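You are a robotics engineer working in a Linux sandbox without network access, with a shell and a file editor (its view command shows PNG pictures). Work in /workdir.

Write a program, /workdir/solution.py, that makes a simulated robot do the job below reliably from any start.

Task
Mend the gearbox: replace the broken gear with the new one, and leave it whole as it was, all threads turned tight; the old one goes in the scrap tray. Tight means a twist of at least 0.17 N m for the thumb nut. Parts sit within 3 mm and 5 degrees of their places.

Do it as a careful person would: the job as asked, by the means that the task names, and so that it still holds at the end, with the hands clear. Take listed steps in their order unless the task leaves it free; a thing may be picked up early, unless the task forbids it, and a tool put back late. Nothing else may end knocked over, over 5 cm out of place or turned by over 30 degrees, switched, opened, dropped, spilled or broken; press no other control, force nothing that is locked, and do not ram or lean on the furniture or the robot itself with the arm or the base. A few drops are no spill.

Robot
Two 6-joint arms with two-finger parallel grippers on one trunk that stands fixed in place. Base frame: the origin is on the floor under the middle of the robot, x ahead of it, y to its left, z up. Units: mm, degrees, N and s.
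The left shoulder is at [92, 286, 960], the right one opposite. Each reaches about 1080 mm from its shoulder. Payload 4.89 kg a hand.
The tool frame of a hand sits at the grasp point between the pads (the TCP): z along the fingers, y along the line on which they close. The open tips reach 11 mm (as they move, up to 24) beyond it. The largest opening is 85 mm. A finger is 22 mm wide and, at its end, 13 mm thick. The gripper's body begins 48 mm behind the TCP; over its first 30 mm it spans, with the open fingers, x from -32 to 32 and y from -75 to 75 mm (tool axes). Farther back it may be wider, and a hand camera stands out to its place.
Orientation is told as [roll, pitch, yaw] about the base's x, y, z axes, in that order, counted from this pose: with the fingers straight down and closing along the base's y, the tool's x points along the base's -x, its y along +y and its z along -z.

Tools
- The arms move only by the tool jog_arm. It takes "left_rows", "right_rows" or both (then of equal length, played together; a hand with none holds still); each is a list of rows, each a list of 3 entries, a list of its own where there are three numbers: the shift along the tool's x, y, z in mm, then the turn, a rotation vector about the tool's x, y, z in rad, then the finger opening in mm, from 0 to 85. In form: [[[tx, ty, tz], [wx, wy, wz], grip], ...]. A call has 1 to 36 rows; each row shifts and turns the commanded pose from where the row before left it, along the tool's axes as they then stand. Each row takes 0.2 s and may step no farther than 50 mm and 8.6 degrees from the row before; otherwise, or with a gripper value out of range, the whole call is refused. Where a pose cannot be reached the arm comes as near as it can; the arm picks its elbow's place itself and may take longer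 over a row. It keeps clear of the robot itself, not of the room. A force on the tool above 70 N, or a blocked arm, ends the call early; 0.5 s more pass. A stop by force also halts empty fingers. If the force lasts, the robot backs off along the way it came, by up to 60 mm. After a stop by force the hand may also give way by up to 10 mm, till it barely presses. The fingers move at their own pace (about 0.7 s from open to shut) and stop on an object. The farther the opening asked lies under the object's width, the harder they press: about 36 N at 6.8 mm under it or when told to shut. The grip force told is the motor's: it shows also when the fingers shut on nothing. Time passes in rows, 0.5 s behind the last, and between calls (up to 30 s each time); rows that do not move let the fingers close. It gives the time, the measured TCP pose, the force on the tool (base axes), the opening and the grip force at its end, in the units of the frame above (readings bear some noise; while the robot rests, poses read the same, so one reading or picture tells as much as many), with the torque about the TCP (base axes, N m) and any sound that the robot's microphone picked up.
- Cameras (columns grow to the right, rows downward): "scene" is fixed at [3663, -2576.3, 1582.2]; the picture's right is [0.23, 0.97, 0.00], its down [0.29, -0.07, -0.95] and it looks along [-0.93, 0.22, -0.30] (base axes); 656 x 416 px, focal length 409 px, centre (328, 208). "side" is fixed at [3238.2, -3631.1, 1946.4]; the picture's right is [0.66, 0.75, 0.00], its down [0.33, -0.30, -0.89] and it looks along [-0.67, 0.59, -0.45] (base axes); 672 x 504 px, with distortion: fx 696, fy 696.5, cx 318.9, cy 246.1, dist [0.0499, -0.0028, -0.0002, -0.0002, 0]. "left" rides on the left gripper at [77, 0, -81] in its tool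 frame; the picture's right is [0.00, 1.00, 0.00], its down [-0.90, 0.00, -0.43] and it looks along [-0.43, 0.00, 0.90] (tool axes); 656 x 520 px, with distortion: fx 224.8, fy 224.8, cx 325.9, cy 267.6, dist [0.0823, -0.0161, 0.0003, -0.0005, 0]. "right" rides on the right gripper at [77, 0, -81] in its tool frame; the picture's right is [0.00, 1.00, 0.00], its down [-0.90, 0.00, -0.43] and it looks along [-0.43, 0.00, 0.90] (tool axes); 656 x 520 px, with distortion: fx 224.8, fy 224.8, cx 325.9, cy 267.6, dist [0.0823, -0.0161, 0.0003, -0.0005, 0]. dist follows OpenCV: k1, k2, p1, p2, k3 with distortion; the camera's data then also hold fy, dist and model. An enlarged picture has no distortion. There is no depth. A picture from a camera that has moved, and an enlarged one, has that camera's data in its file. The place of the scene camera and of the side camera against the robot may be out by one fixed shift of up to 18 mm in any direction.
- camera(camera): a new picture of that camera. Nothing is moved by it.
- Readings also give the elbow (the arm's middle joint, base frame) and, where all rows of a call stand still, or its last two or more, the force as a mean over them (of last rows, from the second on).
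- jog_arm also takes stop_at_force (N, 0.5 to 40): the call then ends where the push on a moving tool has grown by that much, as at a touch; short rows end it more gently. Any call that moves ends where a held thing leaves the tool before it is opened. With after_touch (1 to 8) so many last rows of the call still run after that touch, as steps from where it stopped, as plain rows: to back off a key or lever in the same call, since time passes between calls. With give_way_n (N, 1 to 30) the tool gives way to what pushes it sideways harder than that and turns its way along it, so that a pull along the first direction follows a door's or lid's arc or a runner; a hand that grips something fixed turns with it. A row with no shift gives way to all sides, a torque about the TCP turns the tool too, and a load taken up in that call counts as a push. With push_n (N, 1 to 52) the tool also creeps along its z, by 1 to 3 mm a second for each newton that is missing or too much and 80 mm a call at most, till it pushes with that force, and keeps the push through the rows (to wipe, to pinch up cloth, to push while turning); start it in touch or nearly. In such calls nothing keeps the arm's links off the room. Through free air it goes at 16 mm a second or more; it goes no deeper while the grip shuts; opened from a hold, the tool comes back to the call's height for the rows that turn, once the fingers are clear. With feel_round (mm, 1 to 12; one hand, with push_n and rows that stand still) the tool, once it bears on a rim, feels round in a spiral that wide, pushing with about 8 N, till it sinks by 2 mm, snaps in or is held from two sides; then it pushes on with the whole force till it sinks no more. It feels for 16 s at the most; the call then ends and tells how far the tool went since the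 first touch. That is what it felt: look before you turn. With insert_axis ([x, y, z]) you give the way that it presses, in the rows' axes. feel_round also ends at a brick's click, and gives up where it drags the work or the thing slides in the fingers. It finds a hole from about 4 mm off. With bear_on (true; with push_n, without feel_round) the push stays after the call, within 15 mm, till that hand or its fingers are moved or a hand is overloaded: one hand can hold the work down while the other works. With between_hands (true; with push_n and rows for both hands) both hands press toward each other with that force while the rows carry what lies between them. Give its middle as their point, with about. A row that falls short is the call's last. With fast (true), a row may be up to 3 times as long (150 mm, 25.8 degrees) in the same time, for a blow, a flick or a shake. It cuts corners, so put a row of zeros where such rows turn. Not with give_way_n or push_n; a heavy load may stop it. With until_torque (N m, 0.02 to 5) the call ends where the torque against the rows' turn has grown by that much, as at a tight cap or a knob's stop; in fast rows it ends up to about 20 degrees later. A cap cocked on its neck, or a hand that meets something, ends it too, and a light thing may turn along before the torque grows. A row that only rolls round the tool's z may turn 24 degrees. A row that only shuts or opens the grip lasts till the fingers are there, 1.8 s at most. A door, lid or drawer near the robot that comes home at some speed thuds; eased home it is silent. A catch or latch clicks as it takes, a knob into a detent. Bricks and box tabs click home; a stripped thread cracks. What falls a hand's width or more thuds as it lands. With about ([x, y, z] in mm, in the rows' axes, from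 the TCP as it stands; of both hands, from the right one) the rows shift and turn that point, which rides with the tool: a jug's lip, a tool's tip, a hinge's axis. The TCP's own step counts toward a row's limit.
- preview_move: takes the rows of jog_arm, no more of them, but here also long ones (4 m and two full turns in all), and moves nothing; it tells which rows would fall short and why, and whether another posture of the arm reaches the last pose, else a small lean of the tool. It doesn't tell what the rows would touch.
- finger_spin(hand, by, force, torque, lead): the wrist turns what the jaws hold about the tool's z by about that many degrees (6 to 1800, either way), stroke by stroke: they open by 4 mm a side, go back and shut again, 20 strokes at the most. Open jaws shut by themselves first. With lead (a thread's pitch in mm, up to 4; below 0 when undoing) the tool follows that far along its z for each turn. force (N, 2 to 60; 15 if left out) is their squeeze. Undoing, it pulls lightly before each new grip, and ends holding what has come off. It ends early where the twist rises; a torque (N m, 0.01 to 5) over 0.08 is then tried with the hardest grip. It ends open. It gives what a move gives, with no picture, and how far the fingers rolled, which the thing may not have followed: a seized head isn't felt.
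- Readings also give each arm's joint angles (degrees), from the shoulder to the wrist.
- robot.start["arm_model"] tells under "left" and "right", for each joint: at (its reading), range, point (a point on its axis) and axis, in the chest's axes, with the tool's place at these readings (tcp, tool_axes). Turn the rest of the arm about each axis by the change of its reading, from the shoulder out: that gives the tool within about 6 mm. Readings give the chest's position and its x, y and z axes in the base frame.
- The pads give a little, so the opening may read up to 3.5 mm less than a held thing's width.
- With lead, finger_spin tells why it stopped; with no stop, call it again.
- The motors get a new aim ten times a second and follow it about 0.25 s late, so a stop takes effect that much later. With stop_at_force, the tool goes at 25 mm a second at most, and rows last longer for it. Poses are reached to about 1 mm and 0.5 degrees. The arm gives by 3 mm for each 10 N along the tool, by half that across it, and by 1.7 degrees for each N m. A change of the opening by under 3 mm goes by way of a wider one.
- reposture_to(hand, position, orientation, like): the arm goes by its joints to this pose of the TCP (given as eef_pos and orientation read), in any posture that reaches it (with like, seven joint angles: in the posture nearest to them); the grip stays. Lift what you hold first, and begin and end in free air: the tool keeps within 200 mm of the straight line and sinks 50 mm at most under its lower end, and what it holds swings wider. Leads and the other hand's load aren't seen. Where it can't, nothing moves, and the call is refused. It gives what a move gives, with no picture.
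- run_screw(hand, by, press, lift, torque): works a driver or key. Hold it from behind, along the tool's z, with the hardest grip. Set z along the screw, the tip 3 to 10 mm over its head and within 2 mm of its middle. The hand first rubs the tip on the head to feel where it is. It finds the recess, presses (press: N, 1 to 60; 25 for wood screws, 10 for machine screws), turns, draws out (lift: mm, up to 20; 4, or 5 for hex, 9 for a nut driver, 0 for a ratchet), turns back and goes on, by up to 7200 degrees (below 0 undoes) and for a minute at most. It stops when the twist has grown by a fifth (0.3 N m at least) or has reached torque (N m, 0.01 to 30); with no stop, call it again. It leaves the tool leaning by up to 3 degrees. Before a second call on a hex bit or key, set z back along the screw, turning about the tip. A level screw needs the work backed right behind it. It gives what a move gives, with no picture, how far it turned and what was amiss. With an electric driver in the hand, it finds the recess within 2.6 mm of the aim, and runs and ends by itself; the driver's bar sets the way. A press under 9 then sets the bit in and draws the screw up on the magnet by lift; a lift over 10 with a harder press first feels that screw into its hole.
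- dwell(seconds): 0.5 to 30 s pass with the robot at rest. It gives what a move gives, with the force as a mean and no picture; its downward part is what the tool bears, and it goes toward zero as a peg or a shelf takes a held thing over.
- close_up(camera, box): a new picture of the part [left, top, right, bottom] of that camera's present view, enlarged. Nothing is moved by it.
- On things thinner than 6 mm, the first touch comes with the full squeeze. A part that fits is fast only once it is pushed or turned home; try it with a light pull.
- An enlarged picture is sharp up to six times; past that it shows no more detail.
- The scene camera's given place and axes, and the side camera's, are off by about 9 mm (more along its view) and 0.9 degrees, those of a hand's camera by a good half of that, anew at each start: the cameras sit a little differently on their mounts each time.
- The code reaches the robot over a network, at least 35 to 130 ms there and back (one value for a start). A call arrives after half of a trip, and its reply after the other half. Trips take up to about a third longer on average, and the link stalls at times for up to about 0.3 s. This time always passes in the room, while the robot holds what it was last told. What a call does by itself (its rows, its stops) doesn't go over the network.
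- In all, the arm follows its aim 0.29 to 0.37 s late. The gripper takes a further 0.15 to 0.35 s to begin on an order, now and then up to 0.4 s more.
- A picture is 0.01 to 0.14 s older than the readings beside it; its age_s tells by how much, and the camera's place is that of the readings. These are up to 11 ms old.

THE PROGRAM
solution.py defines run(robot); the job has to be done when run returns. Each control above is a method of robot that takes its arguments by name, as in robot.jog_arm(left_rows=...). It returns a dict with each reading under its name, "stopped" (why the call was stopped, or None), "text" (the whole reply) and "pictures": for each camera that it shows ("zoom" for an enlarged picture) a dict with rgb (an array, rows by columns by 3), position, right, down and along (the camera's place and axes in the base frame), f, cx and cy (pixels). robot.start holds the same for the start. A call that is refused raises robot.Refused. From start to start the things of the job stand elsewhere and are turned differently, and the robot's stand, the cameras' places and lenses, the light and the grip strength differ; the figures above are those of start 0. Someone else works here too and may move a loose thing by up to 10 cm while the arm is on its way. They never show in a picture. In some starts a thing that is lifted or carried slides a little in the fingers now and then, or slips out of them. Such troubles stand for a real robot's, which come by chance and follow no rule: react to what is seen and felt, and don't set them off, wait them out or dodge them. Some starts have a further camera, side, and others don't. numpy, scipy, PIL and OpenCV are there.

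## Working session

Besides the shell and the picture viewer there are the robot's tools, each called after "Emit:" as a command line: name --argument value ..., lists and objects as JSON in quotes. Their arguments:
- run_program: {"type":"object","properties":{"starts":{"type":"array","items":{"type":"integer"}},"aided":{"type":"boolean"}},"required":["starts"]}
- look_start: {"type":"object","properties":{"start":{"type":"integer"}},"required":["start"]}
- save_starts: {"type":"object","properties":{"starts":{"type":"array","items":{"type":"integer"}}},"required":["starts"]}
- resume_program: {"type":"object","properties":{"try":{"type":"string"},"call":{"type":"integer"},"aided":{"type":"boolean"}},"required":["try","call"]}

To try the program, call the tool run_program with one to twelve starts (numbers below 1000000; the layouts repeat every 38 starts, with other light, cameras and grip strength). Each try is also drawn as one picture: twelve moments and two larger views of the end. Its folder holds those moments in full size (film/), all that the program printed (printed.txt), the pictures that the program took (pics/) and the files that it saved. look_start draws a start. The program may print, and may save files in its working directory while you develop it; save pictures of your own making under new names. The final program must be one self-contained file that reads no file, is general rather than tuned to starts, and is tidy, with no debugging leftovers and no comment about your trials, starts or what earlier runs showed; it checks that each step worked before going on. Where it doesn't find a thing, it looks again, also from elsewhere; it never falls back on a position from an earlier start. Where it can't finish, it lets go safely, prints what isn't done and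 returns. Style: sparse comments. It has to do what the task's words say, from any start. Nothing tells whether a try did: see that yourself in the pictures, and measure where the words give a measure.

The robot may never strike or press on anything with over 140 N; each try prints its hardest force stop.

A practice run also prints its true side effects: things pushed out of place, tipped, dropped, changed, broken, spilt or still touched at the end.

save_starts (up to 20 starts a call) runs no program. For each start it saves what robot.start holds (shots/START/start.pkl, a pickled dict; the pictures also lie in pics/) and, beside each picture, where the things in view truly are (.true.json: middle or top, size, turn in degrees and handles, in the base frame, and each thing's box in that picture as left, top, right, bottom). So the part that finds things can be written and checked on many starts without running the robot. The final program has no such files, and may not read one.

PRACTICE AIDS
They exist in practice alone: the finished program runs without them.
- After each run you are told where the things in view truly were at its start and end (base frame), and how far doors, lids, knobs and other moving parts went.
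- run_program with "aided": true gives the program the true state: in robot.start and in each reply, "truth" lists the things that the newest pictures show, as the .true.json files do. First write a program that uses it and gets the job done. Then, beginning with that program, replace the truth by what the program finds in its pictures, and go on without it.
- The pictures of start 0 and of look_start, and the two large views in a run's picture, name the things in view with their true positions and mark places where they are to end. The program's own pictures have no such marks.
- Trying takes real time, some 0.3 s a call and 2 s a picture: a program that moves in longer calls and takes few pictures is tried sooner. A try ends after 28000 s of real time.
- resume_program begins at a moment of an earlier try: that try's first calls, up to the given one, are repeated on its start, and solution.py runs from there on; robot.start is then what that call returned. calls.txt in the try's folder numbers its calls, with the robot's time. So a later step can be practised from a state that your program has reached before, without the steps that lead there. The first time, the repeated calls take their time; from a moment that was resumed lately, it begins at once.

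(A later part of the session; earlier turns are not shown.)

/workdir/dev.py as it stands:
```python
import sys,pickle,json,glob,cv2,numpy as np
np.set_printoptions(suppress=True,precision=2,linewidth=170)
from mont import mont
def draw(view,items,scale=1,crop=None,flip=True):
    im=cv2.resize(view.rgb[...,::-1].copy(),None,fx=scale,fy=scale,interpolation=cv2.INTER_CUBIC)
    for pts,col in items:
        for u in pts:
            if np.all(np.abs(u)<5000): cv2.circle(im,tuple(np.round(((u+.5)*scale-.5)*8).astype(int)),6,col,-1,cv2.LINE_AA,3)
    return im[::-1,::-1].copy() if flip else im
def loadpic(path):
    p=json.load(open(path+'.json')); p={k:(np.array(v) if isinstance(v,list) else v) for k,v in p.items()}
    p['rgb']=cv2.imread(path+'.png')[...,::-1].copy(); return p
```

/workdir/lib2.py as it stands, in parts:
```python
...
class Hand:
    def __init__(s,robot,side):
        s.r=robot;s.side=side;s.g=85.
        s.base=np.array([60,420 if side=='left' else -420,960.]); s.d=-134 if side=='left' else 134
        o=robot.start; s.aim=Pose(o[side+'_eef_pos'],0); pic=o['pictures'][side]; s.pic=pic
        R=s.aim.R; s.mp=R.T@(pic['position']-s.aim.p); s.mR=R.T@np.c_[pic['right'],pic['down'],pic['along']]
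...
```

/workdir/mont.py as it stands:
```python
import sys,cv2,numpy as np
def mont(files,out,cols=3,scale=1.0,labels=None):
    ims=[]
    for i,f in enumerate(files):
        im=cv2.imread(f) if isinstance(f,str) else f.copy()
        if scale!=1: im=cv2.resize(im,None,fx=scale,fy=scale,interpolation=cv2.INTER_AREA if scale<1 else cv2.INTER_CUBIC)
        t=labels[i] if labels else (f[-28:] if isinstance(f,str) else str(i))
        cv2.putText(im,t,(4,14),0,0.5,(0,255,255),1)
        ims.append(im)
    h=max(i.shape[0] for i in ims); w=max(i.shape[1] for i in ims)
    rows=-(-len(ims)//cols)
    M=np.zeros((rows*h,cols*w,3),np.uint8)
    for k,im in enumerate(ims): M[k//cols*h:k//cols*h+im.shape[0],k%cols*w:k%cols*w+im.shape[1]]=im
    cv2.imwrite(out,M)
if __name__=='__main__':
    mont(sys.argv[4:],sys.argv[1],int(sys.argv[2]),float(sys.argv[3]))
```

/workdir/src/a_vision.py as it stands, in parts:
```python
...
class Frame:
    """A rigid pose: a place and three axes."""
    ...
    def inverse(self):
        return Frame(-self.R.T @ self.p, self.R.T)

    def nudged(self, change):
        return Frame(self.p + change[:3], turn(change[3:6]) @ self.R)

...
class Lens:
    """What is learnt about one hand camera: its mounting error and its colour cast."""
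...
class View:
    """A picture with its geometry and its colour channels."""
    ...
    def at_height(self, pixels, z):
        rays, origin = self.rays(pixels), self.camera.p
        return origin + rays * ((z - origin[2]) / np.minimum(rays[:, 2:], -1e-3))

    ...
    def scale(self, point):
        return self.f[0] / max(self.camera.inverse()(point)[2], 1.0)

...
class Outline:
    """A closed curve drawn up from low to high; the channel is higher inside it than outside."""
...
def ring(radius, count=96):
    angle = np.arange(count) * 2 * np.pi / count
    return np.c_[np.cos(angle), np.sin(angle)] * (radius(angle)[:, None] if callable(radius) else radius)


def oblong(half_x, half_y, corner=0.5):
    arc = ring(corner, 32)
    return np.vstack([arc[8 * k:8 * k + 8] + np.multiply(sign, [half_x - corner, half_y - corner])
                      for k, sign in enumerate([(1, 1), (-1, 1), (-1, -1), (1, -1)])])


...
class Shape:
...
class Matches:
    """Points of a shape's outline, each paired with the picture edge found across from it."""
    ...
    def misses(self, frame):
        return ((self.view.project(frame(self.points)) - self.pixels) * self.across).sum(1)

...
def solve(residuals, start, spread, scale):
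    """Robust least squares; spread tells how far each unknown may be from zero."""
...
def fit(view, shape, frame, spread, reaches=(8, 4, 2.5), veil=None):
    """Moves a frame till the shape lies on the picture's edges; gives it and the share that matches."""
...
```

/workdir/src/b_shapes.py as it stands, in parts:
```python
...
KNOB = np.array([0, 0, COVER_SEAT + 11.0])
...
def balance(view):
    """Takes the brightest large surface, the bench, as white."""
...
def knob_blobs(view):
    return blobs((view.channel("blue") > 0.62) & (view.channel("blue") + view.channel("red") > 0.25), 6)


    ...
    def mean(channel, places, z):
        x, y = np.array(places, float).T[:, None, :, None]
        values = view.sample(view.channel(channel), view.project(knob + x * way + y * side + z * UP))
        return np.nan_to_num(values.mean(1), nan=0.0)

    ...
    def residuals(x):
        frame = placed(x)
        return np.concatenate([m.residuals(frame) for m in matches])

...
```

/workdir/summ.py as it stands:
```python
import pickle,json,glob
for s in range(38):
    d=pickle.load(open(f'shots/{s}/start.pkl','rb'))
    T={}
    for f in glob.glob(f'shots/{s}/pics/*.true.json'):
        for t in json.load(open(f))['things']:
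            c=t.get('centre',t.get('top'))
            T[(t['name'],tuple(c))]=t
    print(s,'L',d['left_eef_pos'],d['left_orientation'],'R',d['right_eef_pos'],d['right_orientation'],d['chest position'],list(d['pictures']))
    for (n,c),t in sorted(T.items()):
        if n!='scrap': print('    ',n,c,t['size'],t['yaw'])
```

```bash
cd /workdir && python summ.py | head -150 | cut -c1-150; cat shots/7/pics/*scene.true.json | head -80
```

```text
0 L [646.1, 422.6, 1092.7] [0.0, 0.0, 0.0] R [624.3, -137.8, 1055.8] [0.0, 0.0, 0.0] [-0.0, 0.1, 960.1] ['scene', 'right', 'left', 'side']
     broken gear (850.0, 140.0, 842.0) [47.0, 46.0, 15.0] 0.0
     gear cover (850.0, 140.0, 860.0) [160.0, 48.0, 18.0] 0.0
     leaflet (798.0, 411.0, 873.0) [420.0, 193.0, 265.0] -11.0
     new gear (914.0, 219.0, 747.0) [47.0, 46.0, 15.0] -147.0
     oil can (400.0, 540.0, 833.0) [186.0, 78.0, 186.0] 12.0
     scrap tray (605.0, 118.0, 754.0) [120.0, 100.0, 28.0] 28.0
     small gear (813.0, 140.0, 842.0) [35.0, 34.0, 15.0] 18.0
     small gear (887.0, 140.0, 842.0) [35.0, 34.0, 15.0] 18.0
     thumb nut (782.0, 140.0, 862.0) [25.0, 25.0, 13.0] 0.0
     thumb nut (918.0, 140.0, 862.0) [25.0, 25.0, 13.0] 0.0
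1 L [604.8, 286.9, 1069.9] [0.0, 0.0, 0.0] R [509.4, -234.2, 1153.6] [0.0, 0.0, 0.0] [0.0, 0.3, 960.1] ['scene', 'right', 'left', 'side']
     broken gear (840.0, -50.0, 842.0) [47.0, 46.0, 15.0] -90.0
     gear cover (840.0, -50.0, 860.0) [160.0, 48.0, 18.0] -90.0
     new gear (761.0, -140.0, 747.0) [47.0, 46.0, 15.0] -46.0
     scrap tray (850.0, 109.0, 754.0) [120.0, 100.0, 28.0] 170.0
     small gear (840.0, -87.0, 842.0) [35.0, 34.0, 15.0] -72.0
     small gear (840.0, -14.0, 842.0) [35.0, 34.0, 15.0] -72.0
     thumb nut (840.0, -118.0, 862.0) [25.0, 25.0, 13.0] -90.0
     thumb nut (840.0, 18.0, 862.0) [25.0, 25.0, 13.0] -90.0
2 L [469.1, 306.9, 1137.5] [0.0, 0.0, 0.0] R [531.8, -177.3, 1110.1] [0.1, -0.1, -0.1] [0.1, -0.0, 960.0] ['scene', 'right', 'left', 'side']
     broken gear (840.0, 0.0, 842.0) [47.0, 46.0, 15.0] -90.0
     gear cover (840.0, 0.0, 860.0) [160.0, 48.0, 18.0] -90.0
     new gear (736.0, 105.0, 747.0) [47.0, 46.0, 15.0] 92.0
     small gear (840.0, -37.0, 842.0) [35.0, 34.0, 15.0] -72.0
     small gear (840.0, 36.0, 842.0) [35.0, 34.0, 15.0] -72.0
     thumb nut (840.0, -68.0, 862.0) [25.0, 25.0, 13.0] -90.0
     thumb nut (840.0, 68.0, 862.0) [25.0, 25.0, 13.0] -90.0
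3 L [562.6, 261.7, 1140.6] [0.0, 0.0, 0.0] R [601.0, -326.3, 1089.1] [0.0, 0.0, 0.0] [0.0, 0.2, 960.0] ['scene', 'right', 'left', 'side']
     broken gear (840.0, -50.0, 842.0) [47.0, 46.0, 15.0] -90.0
     gear cover (840.0, -50.0, 860.0) [160.0, 48.0, 18.0] -90.0
     new gear (704.0, -130.0, 747.0) [47.0, 46.0, 15.0] 162.0
     small gear (840.0, -87.0, 842.0) [35.0, 34.0, 15.0] -72.0
     small gear (840.0, -14.0, 842.0) [35.0, 34.0, 15.0] -72.0
     thumb nut (840.0, -118.0, 862.0) [25.0, 25.0, 13.0] -90.0
     thumb nut (840.0, 18.0, 862.0) [25.0, 25.0, 13.0] -90.0
4 L [500.1, 253.1, 1128.1] [0.0, 0.0, 0.0] R [676.0, -369.2, 1060.2] [-0.1, 0.0, 0.0] [-0.0, -0.1, 960.0] ['scene', 'right', 'left', 'side']
     ball dish (838.0, -432.0, 749.0) [72.0, 72.0, 18.0] -84.0
     broken gear (840.0, -50.0, 842.0) [47.0, 46.0, 15.0] -90.0
     gear cover (840.0, -50.0, 860.0) [160.0, 48.0, 18.0] -90.0
     new gear (846.0, -198.0, 747.0) [47.0, 46.0, 15.0] -118.0
     orange ball (838.0, -432.0, 765.0) [43.0, 43.0, 43.0] 179.0
     small gear (840.0, -87.0, 842.0) [35.0, 34.0, 15.0] -72.0
     small gear (840.0, -14.0, 842.0) [35.0, 34.0, 15.0] -72.0
     thumb nut (840.0, -118.0, 862.0) [25.0, 25.0, 13.0] -90.0
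     thumb nut (840.0, 18.0, 862.0) [25.0, 25.0, 13.0] -90.0
5 L [635.8, 315.7, 1062.3] [0.0, 0.0, 0.0] R [528.4, -186.5, 1060.1] [0.0, 0.0, -0.1] [0.0, 0.1, 960.0] ['scene', 'right', 'left', 'side']
     broken gear (790.0, 0.0, 842.0) [47.0, 46.0, 15.0] -90.0
     gear cover (790.0, 0.0, 860.0) [160.0, 48.0, 18.0] -90.0
     new gear (686.0, -95.0, 747.0) [47.0, 46.0, 15.0] 174.0
     scrap tray (938.0, 224.0, 754.0) [120.0, 100.0, 28.0] -91.0
     small gear (790.0, -37.0, 842.0) [35.0, 34.0, 15.0] -72.0
     small gear (790.0, 36.0, 842.0) [35.0, 34.0, 15.0] -72.0
     thumb nut (790.0, -68.0, 862.0) [25.0, 25.0, 13.0] -90.0
     thumb nut (790.0, 68.0, 862.0) [25.0, 25.0, 13.0] -90.0
6 L [540.8, 147.4, 1107.3] [0.0, 0.0, 0.0] R [640.0, -402.2, 1109.0] [-0.1, 0.0, 0.0] [0.1, 0.1, 959.8] ['scene', 'right', 'left', 'side']
     ball dish (877.0, -505.0, 749.0) [72.0, 72.0, 18.0] -57.0
     broken gear (840.0, -150.0, 842.0) [47.0, 46.0, 15.0] -90.0
     gear cover (840.0, -150.0, 860.0) [160.0, 48.0, 18.0] -90.0
     new gear (727.0, -127.0, 747.0) [47.0, 46.0, 15.0] -101.0
     orange ball (877.0, -505.0, 765.0) [43.0, 43.0, 43.0] -153.0
     small gear (840.0, -187.0, 842.0) [35.0, 34.0, 15.0] -72.0
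     small gear (840.0, -114.0, 842.0) [35.0, 34.0, 15.0] -72.0
     thumb nut (840.0, -218.0, 862.0) [25.0, 25.0, 13.0] -90.0
     thumb nut (840.0, -82.0, 862.0) [25.0, 25.0, 13.0] -90.0
7 L [575.7, 205.9, 1082.4] [0.0, 0.0, 0.0] R [576.0, -212.5, 1062.5] [0.0, 0.0, 0.0] [0.0, 0.0, 960.0] ['scene', 'right', 'left', 'side']
     ball dish (747.0, -378.0, 749.0) [72.0, 72.0, 18.0] -94.0
     broken gear (790.0, 0.0, 842.0) [47.0, 46.0, 15.0] -90.0
     gear cover (790.0, 0.0, 860.0) [160.0, 48.0, 18.0] -90.0
     new gear (752.0, -170.0, 747.0) [47.0, 46.0, 15.0] -177.0
     orange ball (747.0, -378.0, 765.0) [43.0, 43.0, 43.0] 169.0
     scrap tray (747.0, 183.0, 754.0) [120.0, 100.0, 28.0] -91.0
     small gear (790.0, -37.0, 842.0) [35.0, 34.0, 15.0] -72.0
     small gear (790.0, 36.0, 842.0) [35.0, 34.0, 15.0] -72.0
     thumb nut (790.0, -68.0, 862.0) [25.0, 25.0, 13.0] -90.0
     thumb nut (790.0, 68.0, 862.0) [25.0, 25.0, 13.0] -90.0
8 L [576.4, 207.8, 1120.1] [0.0, 0.0, 0.0] R [621.4, -272.1, 1086.7] [0.0, 0.0, 0.0] [0.0, 0.1, 960.0] ['scene', 'right', 'left', 'side']
     ball dish (797.0, -298.0, 749.0) [72.0, 72.0, 18.0] -56.0
     broken gear (790.0, -100.0, 842.0) [47.0, 46.0, 15.0] -90.0
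     gear cover (790.0, -100.0, 860.0) [160.0, 48.0, 18.0] -90.0
     new gear (684.0, -88.0, 747.0) [47.0, 46.0, 15.0] -96.0
     orange ball (797.0, -298.0, 765.0) [43.0, 43.0, 43.0] -153.0
     small gear (790.0, -137.0, 842.0) [35.0, 34.0, 15.0] -72.0
     small gear (790.0, -64.0, 842.0) [35.0, 34.0, 15.0] -72.0
     thumb nut (790.0, -168.0, 862.0) [25.0, 25.0, 13.0] -90.0
     thumb nut (790.0, -32.0, 862.0) [25.0, 25.0, 13.0] -90.0
9 L [488.5, 274.8, 1132.7] [0.0, 0.0, 0.0] R [466.5, -86.7, 1147.7] [0.0, 0.0, 0.0] [-0.0, 0.1, 960.1] ['scene', 'right', 'left', 'side']
     broken gear (840.0, 100.0, 842.0) [47.0, 46.0, 15.0] -90.0
     gear cover (840.0, 100.0, 860.0) [160.0, 48.0, 18.0] -90.0
     new gear (755.0, -141.0, 747.0) [47.0, 46.0, 15.0] -125.0
     small gear (840.0, 63.0, 842.0) [35.0, 34.0, 15.0] -72.0
     small gear (840.0, 137.0, 842.0) [35.0, 34.0, 15.0] -72.0
     thumb nut (840.0, 32.0, 862.0) [25.0, 25.0, 13.0] -90.0
     thumb nut (840.0, 168.0, 862.0) [25.0, 25.0, 13.0] -90.0
10 L [524.3, 198.5, 1086.6] [0.0, 0.0, -0.1] R [599.4, -317.6, 1143.9] [0.0, 0.0, 0.0] [0.1, 0.0, 960.0] ['scene', 'right', 'left', 'side']
     broken gear (790.0, -100.0, 842.0) [47.0, 46.0, 15.0] -90.0
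     gear cover (790.0, -100.0, 860.0) [160.0, 48.0, 18.0] -90.0
     new gear (682.0, -145.0, 747.0) [47.0, 46.0, 15.0] 117.0
     small gear (790.0, -137.0, 842.0) [35.0, 34.0, 15.0] -72.0
     small gear (790.0, -64.0, 842.0) [35.0, 34.0, 15.0] -72.0
     thumb nut (790.0, -168.0, 862.0) [25.0, 25.0, 13.0] -90.0
     thumb nut (790.0, -32.0, 862.0) [25.0, 25.0, 13.0] -90.0
11 L [540.5, 148.7, 1139.4] [0.0, 0.0, 0.0] R [597.4, -255.2, 1110.6] [0.0, 0.0, 0.0] [-0.1, -0.1, 960.0] ['scene', 'right', 'left', 'side']
     broken gear (790.0, -100.0, 842.0) [47.0, 46.0, 15.0] -90.0
     gear cover (790.0, -100.0, 860.0) [160.0, 48.0, 18.0] -90.0
     new gear (696.0, -53.0, 747.0) [47.0, 46.0, 15.0] 127.0
     orange ball (755.0, -480.0, 765.0) [43.0, 43.0, 43.0] -155.0
     scrap tray (750.0, 172.0, 754.0) [120.0, 100.0, 28.0] -60.0
     small gear (790.0, -137.0, 842.0) [35.0, 34.0, 15.0] -72.0
     small gear (790.0, -64.0, 842.0) [35.0, 34.0, 15.0] -72.0
     thumb nut (790.0, -168.0, 862.0) [25.0, 25.0, 13.0] -90.0
     thumb nut (790.0, -32.0, 862.0) [25.0, 25.0, 13.0] -90.0
12 L [525.0, 317.5, 1097.6] [0.0, 0.0, 0.0] R [526.2, -192.7, 1094.6] [0.0, 0.0, 0.0] [0.0, 0.1, 959.8] ['scene', 'right', 'left', 'side']
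     broken gear (790.0, 50.0, 842.0) [47.0, 46.0, 15.0] -90.0
     gear cover (790.0, 50.0, 860.0) [160.0, 48.0, 18.0] -90.0
     new gear (894.0, -127.0, 747.0) [47.0, 46.0, 15.0] -21.0
     small gear (790.0, 13.0, 842.0) [35.0, 34.0, 15.0] -72.0
     small gear (790.0, 87.0, 842.0) [35.0, 34.0, 15.0] -72.0
     thumb nut (790.0, -18.0, 862.0) [25.0, 25.0, 13.0] -90.0
     thumb nut (790.0, 118.0, 862.0) [25.0, 25.0, 13.0] -90.0
13 L [525.3, 195.4, 1130.4] [0.0, 0.0, 0.0] R [494.1, -264.8, 1148.0] [0.0, 0.0, 0.0] [-0.1, 0.1, 960.1] ['scene', 'right', 'left', 'side']
     broken gear (840.0, -50.0, 842.0) [47.0, 46.0, 15.0] -90.0
     gear cover (840.0, -50.0, 860.0) [160.0, 48.0, 18.0] -90.0
     new gear (735.0, -173.0, 747.0) [47.0, 46.0, 15.0] -83.0
     small gear (840.0, -87.0, 842.0) [35.0, 34.0, 15.0] -72.0
     small gear (840.0, -13.0, 842.0) [35.0, 34.0, 15.0] -72.0
     thumb nut (840.0, -118.0, 862.0) [25.0, 25.0, 13.0] -90.0
     thumb nut (840.0, 18.0, 862.0) [25.0, 25.0, 13.0] -90.0
14 L [617.5, 314.6, 1052.2] [0.0, 0.0, 0.0] R [650.1, -288.7, 1108.1] [0.0, 0.0, 0.0] [-0.0, -0.0, 960.0] ['scene', 'right', 'left', 'side']
     ball dish (756.0, -294.0, 749.0) [72.0, 72.0, 18.0] -83.0
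     broken gear (790.0, -50.0, 842.0) [47.0, 46.0, 15.0] -90.0
     gear cover (790.0, -50.0, 860.0) [160.0, 48.0, 18.0] -90.0
     new gear (894.0, -247.0, 747.0) [47.0, 46.0, 15.0] 131.0
     orange ball (756.0, -294.0, 765.0) [43.0, 43.0, 43.0] -179.0
     scrap tray (835.0, 237.0, 754.0) [120.0, 100.0, 28.0] -76.0
     small gear (790.0, -87.0, 842.0) [35.0, 34.0, 15.0] -72.0
     small gear (790.0, -14.0, 842.0) [35.0, 34.0, 15.0] -72.0
     thumb nut (790.0, -118.0, 862.0) [25.0, 25.0, 13.0] -90.0
     thumb nut (790.0, 18.0, 862.0) [25.0, 25.0, 13.0] -90.0
15 L [645.3, 292.7, 1046.7] [0.0, 0.0, 0.0] R [513.4, -224.7, 1103.7] [0.0, 0.0, -0.1] [0.1, -0.1, 959.9] ['scene', 'right', 'left', 'side']
     broken gear (840.0, 0.0, 842.0) [47.0, 46.0, 15.0] -90.0
     gear cover (840.0, 0.0, 860.0) [160.0, 48.0, 18.0] -90.0
     new gear (1020.0, 145.0, 747.0) [47.0, 46.0, 15.0] 172.0
     scrap tray (867.0, 206.0, 754.0) [120.0, 100.0, 28.0] -116.0
     small gear (840.0, -37.0, 842.0) [35.0, 34.0, 15.0] -72.0
     small gear (840.0, 36.0, 842.0) [35.0, 34.0, 15.0] -72.0
     thumb nut (840.0, -68.0, 862.0) [25.0, 25.0, 13.0] -90.0
     thumb nut (840.0, 68.0, 862.0) [25.0, 25.0, 13.0] -90.0
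16 L [518.9, 211.8, 1096.2] [0.0, 0.0, -0.1] R [601.2, -282.6, 1083.8] [0.0, 0.0, -0.1] [-0.3, -0.0, 959.9] ['scene', 'right', 'left', 'side']
     ball dish (867.0, -328.0, 749.0) [72.0, 72.0, 18.0] -83.0
{"time_s": 0.0, "things": [{"name": "small gear", "centre": [790.0, 36.0, 842.0], "size": [35.0, 34.0, 15.0], "yaw": -72.0, "tilt": 0, "foot_top_z": [835.0, 850.0], "box": [484, 300, 493, 308]}, {"name": "small gear", "centre": [790.0, -37.0, 842.0], "size": [35.0, 34.0, 15.0], "yaw": -72.0, "tilt": 0, "foot_top_z": [835.0, 850.0]}, {"name": "new gear", "centre": [752.0, -170.0, 747.0], "size": [47.0, 46.0, 15.0], "yaw": -177.0, "tilt": 0, "foot_top_z": [740.0, 755.0], "box": [435, 323, 446, 334]}, {"name": "gear cover", "centre": [790.0, 0.0, 860.0], "size": [160.0, 48.0, 18.0], "yaw": -90.0, "tilt": 0, "foot_top_z": [851.0, 869.0], "box": [467, 293, 500, 320]}, {"name": "thumb nut", "centre": [790.0, 68.0, 862.0], "size": [25.0, 25.0, 13.0], "yaw": -90.0, "tilt": 0, "foot_top_z": [855.0, 868.0], "box": [493, 295, 499, 301]}, {"name": "thumb nut", "centre": [790.0, -68.0, 862.0], "size": [25.0, 25.0, 13.0], "yaw": -90.0, "tilt": 0, "foot_top_z": [855.0, 868.0], "box": [469, 310, 476, 317]}, {"name": "broken gear", "centre": [790.0, 0.0, 842.0], "size": [47.0, 46.0, 15.0], "yaw": -90.0, "tilt": 0, "foot_top_z": [835.0, 850.0], "box": [477, 303, 488, 313]}, {"name": "scrap", "top": [747.0, 183.0, 744.0], "size": [114.0, 94.0], "yaw": -91.0}, {"name": "scrap tray", "centre": [747.0, 183.0, 754.0], "size": [120.0, 100.0, 28.0], "yaw": -91.0, "tilt": 0, "foot_top_z": [740.0, 768.0], "box": [481, 274, 515, 303]}, {"name": "orange ball", "centre": [747.0, -378.0, 765.0], "size": [43.0, 43.0, 43.0], "yaw": 169.0, "tilt": 0, "foot_top_z": [744.0, 787.0], "box": [398, 345, 408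, 357]}, {"name": "ball dish", "centre": [747.0, -378.0, 749.0], "size": [72.0, 72.0, 18.0], "yaw": -94.0, "tilt": 0, "foot_top_z": [740.0, 758.0], "box": [392, 341, 413, 363]}]}Traceback (most recent call last):
  File "/workdir/summ.py", line 11, in <module>
    if n!='scrap': print('    ',n,c,t['size'],t['yaw'])
                   ~~~~~^^^^^^^^^^^^^^^^^^^^^^^^^^^^^^^
BrokenPipeError: [Errno 32] Broken pipe
```

View /workdir/v/a.png

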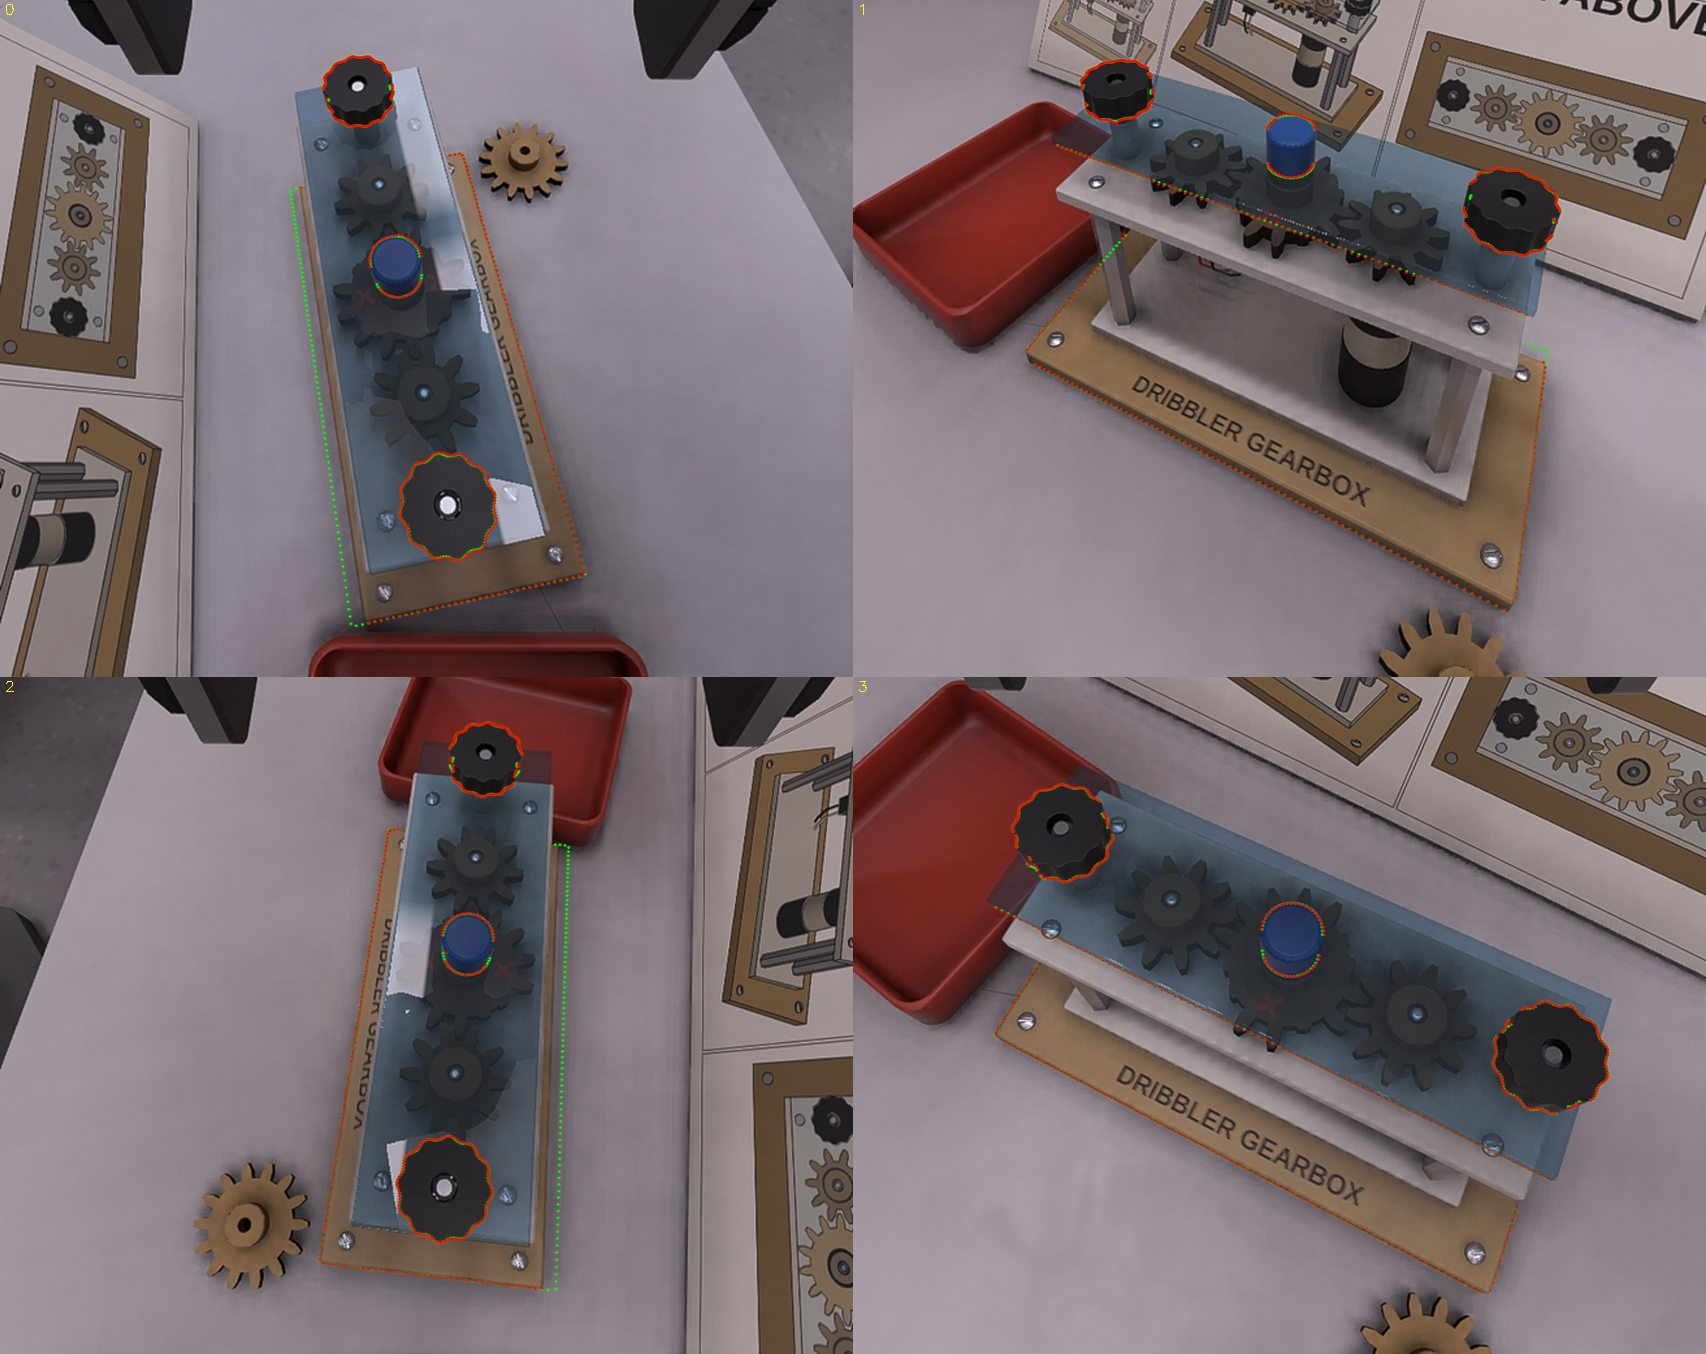

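```bash
cd /workdir && cat > t3.py <<'EOF'
from dev import *
exec(open('src/a_vision.py').read());exec(open('src/b_shapes.py').read())
names='bx bf bb bz nr nlo nhi cx cy clo chi kr khi'.split()
D0=np.array([99.6,48,40,8.6,11.9,118.7,128,80,24,111.5,115,7.5,128.6]);N=len(D0)
def shape(D):
    d=dict(zip(names,D))
    o=[Outline(oblong(d['bx'],(d['bf']+d['bb'])/2,1.),0,d['bz'],'yellow',2.5,(0,(d['bb']-d['bf'])/2)),*[Outline(ring(lambda a:d['nr']+.5*np.cos(12*a)),d['nlo'],d['nhi'],'dark',.7,(x,0)) for x in(-68,68)],
      Outline(oblong(d['cx'],d['cy']),d['clo'],d['chi'],'blue',2.),Outline(ring(d['kr']),115,d['khi'],'blue',1.)]
    b=[(0,0,81,29,88,94),(0,0,80,24,112.5,114)]+[(x,0,11.3,None,120,127) for x in(-68,68)]+[(0,0,7,None,116,128)]
    return Shape(o,b)
V=[];S=shape(D0)
for s in (0,1,2,4,5,7,10,15):
    D=pickle.load(open(f'runs/009_start{s}/data.pkl','rb'))
    ln={'left':Lens(),'right':Lens()}
    for side,o in D['survey'][:2]: balance(View(o['pictures'][side],ln[side]))
    box=Frame([*D['c'][:2],740],D['yaw'])
    for sd,r,z in D['cal']:
        v=View(z['pictures']['zoom'],ln[sd]); knob=box(KNOB)
        spots=[v.at_height(p,knob[2])[0] for p,a in knob_blobs(v) if a>60*v.scale(knob)**2]
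        spot=min(spots,key=lambda p:np.linalg.norm(p-knob))
        f,sh=fit(v,S,Frame(spot-KNOB,box.yaw),[4,4,6,1.5,1.5,3],(14,10,7,4,2.5))
        V.append([s,sd,v,f,sh,box])
print([round(v[4],2) for v in V])
V=[v for v in V if v[4]>.5]
def deform(P,D,dD):
    d=dict(zip(names,D));e=dict(zip(names,dD));Q=P.copy()
    b=P[:,2]<20; Q[b,0]*=1+e['bx']/d['bx'];Q[b&(P[:,1]<0),1]*=1+e['bf']/d['bf'];Q[b&(P[:,1]>0),1]*=1+e['bb']/d['bb'];Q[b&(P[:,2]>1),2]+=e['bz']
    rn=np.hypot(np.abs(P[:,0])-68,P[:,1]); n=(rn<13)&(P[:,2]>116.5); c=np.c_[np.sign(P[:,0])*68,0*rn]
    Q[n,:2]=c[n]+(P[n,:2]-c[n])*(1+e['nr']/12);Q[n&(P[:,2]>123),2]+=e['nhi'];Q[n&(P[:,2]<123),2]+=e['nlo']
    k=~b&(np.hypot(P[:,0],P[:,1])<9);Q[k,:2]*=1+e['kr']/8;Q[k&(P[:,2]>120),2]+=e['khi']
    c=~b&~n&~k;Q[c,0]*=1+e['cx']/80;Q[c,1]*=1+e['cy']/24;Q[c&(P[:,2]>113),2]+=e['chi'];Q[c&(P[:,2]<113),2]+=e['clo']
    return Q
for it in range(5):
    S=shape(D0);A=np.zeros((N,N));bb=np.zeros(N);tot=[]
    for e in V:
        v=e[2];e[3],sh=fit(v,S,e[3],[4,4,6,1.5,1.5,3],(5,3) if it<2 else (2.5,));f=e[3];m=Matches(v,S,f,5 if it<2 else 2.5);e[4]=sh
        r=m.misses(f);w=m.weight/np.sqrt(1+(r/(2 if it<2 else .7))**2);P=m.points.copy();tot.append(np.median(np.abs(r[m.weight>0])))
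        Jp=np.array([(m.misses(f.nudged(np.eye(6)[i]*.01))-r)/.01 for i in range(6)]).T*w[:,None];Jd=[]
        for i in range(N):
            m.points=deform(P,D0,np.eye(N)[i]*.01);Jd.append((m.misses(f)-r)/.01)
        Jd=np.array(Jd).T*w[:,None];Pr=lambda X:X-Jp@np.linalg.lstsq(Jp,X,rcond=None)[0]
        A+=Pr(Jd).T@Pr(Jd);bb+=Pr(Jd).T@Pr(r*w)
    A[6,6]+=1e6
    D0=D0-np.linalg.solve(A,bb);print(dict(zip(names,np.round(D0,2).tolist())),np.mean(tot))
for s,sd,v,f,sh,box in V:
    E=v.given.inverse()@box@f.inverse()@v.given
    print(s,sd,E.p,Rotation.from_matrix(E.R).as_rotvec(degrees=True),round(sh,2))
EOF
time python t3.py
```

```text
[0.84, 0.95, 0.96, 0.94, 0.92, 0.97, 0.95, 0.85, 0.94, 0.97, 0.98, 0.92, 0.93, 0.82, 0.97, 0.96, 0.94, 0.97, 0.98, 0.81, 0.95, 0.81, 0.99, 0.97, 0.94, 0.98, 0.96, 0.88, 0.94, 0.86, 0.98, 0.97, 0.92, 0.96, 0.97, 0.84, 0.94, 0.86, 0.97, 0.95, 0.85, 0.96, 0.95, 0.84, 0.96, 0.97, 0.97, 0.97, 0.91, 0.97, 0.97, 0.82, 0.9, 0.85, 0.97, 0.96, 0.93, 0.97, 0.98, 0.89, 0.94, 0.86, 0.95, 0.94]
{'bx': 99.73, 'bf': 47.35, 'bb': 42.01, 'bz': 8.15, 'nr': 11.89, 'nlo': 118.77, 'nhi': 128.0, 'cx': 79.89, 'cy': 23.88, 'clo': 111.93, 'chi': 114.89, 'kr': 7.47, 'khi': 128.76} 0.3155677521135647
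{'bx': 99.77, 'bf': 47.2, 'bb': 42.33, 'bz': 8.04, 'nr': 11.89, 'nlo': 118.77, 'nhi': 128.0, 'cx': 79.89, 'cy': 23.91, 'clo': 111.95, 'chi': 114.86, 'kr': 7.47, 'khi': 128.77} 0.1582802228513159
{'bx': 99.75, 'bf': 47.32, 'bb': 42.24, 'bz': 8.13, 'nr': 11.88, 'nlo': 118.78, 'nhi': 128.0, 'cx': 79.88, 'cy': 23.86, 'clo': 111.96, 'chi': 114.9, 'kr': 7.5, 'khi': 128.72} 0.15023945266147995
{'bx': 99.74, 'bf': 47.32, 'bb': 42.25, 'bz': 8.18, 'nr': 11.88, 'nlo': 118.78, 'nhi': 128.0, 'cx': 79.88, 'cy': 23.88, 'clo': 111.95, 'chi': 114.87, 'kr': 7.51, 'khi': 128.7} 0.14021674118703153
{'bx': 99.73, 'bf': 47.33, 'bb': 42.23, 'bz': 8.22, 'nr': 11.88, 'nlo': 118.78, 'nhi': 128.0, 'cx': 79.88, 'cy': 23.87, 'clo': 111.97, 'chi': 114.88, 'kr': 7.52, 'khi': 128.69} 0.14240836526732775
0 left [-1.06 -3.18 -0.01] [0.54 0.16 0.03] 0.89
0 left [-1.19 -4.39  1.54] [-0.06  0.35 -0.1 ] 0.95
0 left [-1.38 -4.63  1.25] [0.35 0.38 0.01] 0.97
0 left [-2.06 -3.72  0.94] [ 0.62  0.14 -0.14] 0.95
0 right [-0.53 -0.75  7.36] [-0.33  0.09  0.62] 0.93
0 right [-0.19 -0.17  7.48] [-0.42 -0.1   0.42] 0.98
0 right [-0.31 -1.52  7.6 ] [-0.44  0.17  0.61] 0.97
0 right [-1.64 -1.17  7.52] [-0.11  0.28  0.56] 0.97
1 left [ 6.35  2.2  -4.81] [ 0.24 -0.6  -0.49] 0.92
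1 left [ 5.82  1.04 -5.05] [-0.08 -0.7  -0.42] 0.97
1 left [ 6.05  1.74 -4.87] [-0.04 -0.53 -0.4 ] 0.98
1 left [ 5.82  1.26 -4.79] [ 0.09 -0.22 -0.35] 0.93
1 right [ 5.06 -0.29 -8.45] [-0.    0.19 -0.37] 0.94
1 right [ 5.37 -0.89 -8.96] [-0.1  -0.13 -0.5 ] 0.94
1 right [ 5.38 -1.11 -9.17] [-0.28  0.03 -0.45] 0.97
1 right [ 5.19 -2.32 -9.57] [-0.37  0.27 -0.33] 0.96
2 left [1.52 0.3  6.48] [ 0.   -0.53 -0.23] 0.92
2 left [ 2.57 -0.23  7.09] [-0.27 -0.58 -0.26] 0.97
2 left [ 1.19 -1.15  6.42] [-0.31 -0.43 -0.14] 0.98
2 left [-0.5  -0.54  7.25] [-0.16 -0.23 -0.11] 0.93
2 right [ 3.92 -1.56 -8.08] [0.03 0.35 0.44] 0.94
2 right [ 5.2  -1.94 -7.69] [-0.09 -0.    0.3 ] 0.93
2 right [ 4.28 -2.72 -8.12] [-0.17  0.19  0.41] 0.99
2 right [ 3.58 -3.14 -8.28] [-0.3   0.28  0.44] 0.96
4 left [ 6.09  6.24 -1.49] [ 0.26 -0.28 -0.14] 0.94
4 left [ 5.01  6.63 -1.67] [ 0.07 -0.34 -0.26] 0.98
4 left [ 5.36  5.35 -2.98] [-0.03 -0.23 -0.08] 0.97
4 left [ 3.89  4.95 -1.92] [0.12 0.06 0.01] 0.87
4 right [-4.44  2.98 -9.  ] [0.11 0.17 0.4 ] 0.94
4 right [-3.78  2.86 -9.53] [-0.   -0.15  0.3 ] 0.98
4 right [-3.38  1.71 -9.76] [-0.19 -0.06  0.34] 0.98
4 right [ -4.57   0.37 -10.22] [-0.32  0.12  0.48] 0.96
5 left [-4.04  4.03 -6.42] [ 0.15 -0.02  0.42] 0.89
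5 left [-5.18  2.88 -6.5 ] [-0.3  -0.13  0.35] 0.96
5 left [-4.54  2.83 -6.64] [-0.24  0.12  0.53] 0.96
5 left [-5.33  2.43 -6.64] [0.06 0.29 0.58] 0.94
5 right [ 0.21  2.75 -9.8 ] [-0.19  0.35 -1.11] 0.93
5 right [  0.85   2.49 -10.  ] [-0.24 -0.08 -1.24] 0.99
5 right [  0.91   1.51 -10.63] [-0.5   0.14 -1.21] 0.97
5 right [  0.48   0.51 -10.9 ] [-0.47  0.35 -1.06] 0.95
7 left [ 1.8  -4.7   3.34] [-0.36 -0.32 -0.03] 0.89
7 left [ 1.87 -4.76  3.83] [-0.63 -0.38 -0.15] 0.96
7 left [ 1.58 -5.82  3.45] [-0.62 -0.16  0.  ] 0.95
7 left [-0.4  -5.79  3.42] [-0.36  0.07  0.03] 0.97
7 right [-4.57 -0.6   4.88] [-0.14  0.1  -0.28] 0.95
7 right [-3.62 -0.44  5.1 ] [-0.05 -0.34 -0.43] 0.98
7 right [-3.65 -2.05  4.74] [-0.41 -0.13 -0.34] 0.97
7 right [-5.15 -2.8   4.52] [-0.37  0.21 -0.19] 0.96
10 left [2.01 6.61 0.22] [-0.48 -0.43  0.5 ] 0.91
10 left [ 2.57  5.49 -0.17] [-0.63 -0.5   0.46] 0.97
10 left [ 1.31  5.58 -0.12] [-0.71 -0.26  0.6 ] 0.97
10 left [0.47 7.01 0.72] [-0.43  0.02  0.66] 0.93
10 right [ 3.99 -2.17 -1.57] [ 0.02 -0.2  -0.11] 0.9
10 right [ 5.71 -2.71 -1.37] [ 0.04 -0.52 -0.15] 0.88
10 right [ 4.42 -3.33 -1.62] [-0.22 -0.29 -0.1 ] 0.98
10 right [ 3.93 -3.14 -1.74] [-0.3  -0.02  0.05] 0.96
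15 left [-3.2  -2.56  8.04] [-0.22 -0.06  0.46] 0.92
15 left [-1.98 -3.06  8.95] [-0.51 -0.11  0.38] 0.98
15 left [-3.64 -3.8   8.46] [-0.46  0.02  0.51] 0.99
15 left [-5.46 -2.69  8.93] [-0.36  0.25  0.55] 0.9
15 right [ -2.29  -1.04 -11.03] [ 0.04  0.23 -0.22] 0.95
15 right [ -0.78  -1.83 -11.22] [-0.11 -0.1  -0.35] 0.98
15 right [ -2.03  -2.63 -11.47] [-0.23  0.08 -0.34] 0.95
15 right [ -2.97  -2.65 -11.49] [-0.24  0.2  -0.23] 0.93
real	0m42.867s
user	0m45.376s
sys	0m4.013s
```

```bash
cd /workdir && cat > t4.py <<'EOF'
from dev import *
exec(open('src/a_vision.py').read());exec(open('src/b_shapes.py').read())
src=open('t3.py').read()
exec(src[src.index('names='):src.index('V=[];S=')]);exec(src[src.index('def deform'):src.index('for it in range(5)')])
D0=np.array([99.75,47.3,42.25,8.2,11.88,118.78,128,79.88,23.87,111.97,114.88,7.5,128.7]);S=shape(D0)
G=[]
for s in (0,1,2,4,5,7,10,15):
    D=pickle.load(open(f'runs/009_start{s}/data.pkl','rb'))
    ln={'left':Lens(),'right':Lens()}
    for side,o in D['survey'][:2]: balance(View(o['pictures'][side],ln[side]))
    box=Frame([*D['c'][:2],740],D['yaw'])
    for side in ln:
        ms=[]
        for sd,r,z in D['cal']:
            if sd!=side: continue
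            v=View(z['pictures']['zoom'],ln[sd]); knob=box(KNOB)
            spots=[v.at_height(p,knob[2])[0] for p,a in knob_blobs(v) if a>60*v.scale(knob)**2]
            spot=min(spots,key=lambda p:np.linalg.norm(p-knob))
            f,sh=fit(v,S,Frame(spot-KNOB,box.yaw),[4,4,6,1.5,1.5,3],(14,10,7,4,2.5))
            m=Matches(v,S,f,2.5); m.weight=m.weight*(np.abs(m.misses(f))<1.2); m.own=f; m.move=np.array(z[sd+'_eef_pos'])-r[sd+'_eef_pos'];m.age=z['pictures']['zoom'].get('age_s'); m.dt=z['time_s']-r['time_s']
            v.channels={}; ms.append(m)
        G.append((s,side,box,ln[side],ms))
pickle.dump(G,open('G.pkl','wb'))
EOF
python t4.py; cat > t5.py <<'EOF'
from dev import *
exec(open('src/a_vision.py').read());exec(open('src/b_shapes.py').read())
G=pickle.load(open('G.pkl','rb'))
for s,side,box,lens,ms in G:
    def res(x):
        lens.error=x[4:]; f=box.nudged(np.r_[x[:3],0,0,x[3]])
        return [m.residuals(f) for m in ms]
    x=least_squares(lambda x:np.concatenate(res(x)),np.zeros(10)).x
    print(s,side,x,[round(float(r.std()),2) for r in res(x)],[round(float(np.linalg.norm(m.move)),1) for m in ms],[m.age for m in ms],[round(m.dt,2) for m in ms])
EOF
python t5.py
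```

```text
Traceback (most recent call last):
  File "/workdir/t4.py", line 20, in <module>
    m=Matches(v,S,f,2.5); m.weight=m.weight*(np.abs(m.misses(f))<1.2); m.own=f; m.move=np.array(z[sd+'_eef_pos'])-r[sd+'_eef_pos'];m.age=z['pictures']['zoom'].get('age_s'); m.dt=z['time_s']-r['time_s']
                                                                                                ~^^^^^^^^^^^^^^^
KeyError: 'left_eef_pos'
Traceback (most recent call last):
  File "/workdir/t5.py", line 3, in <module>
    G=pickle.load(open('G.pkl','rb'))
                  ~~~~^^^^^^^^^^^^^^
FileNotFoundError: [Errno 2] No such file or directory: 'G.pkl'
```

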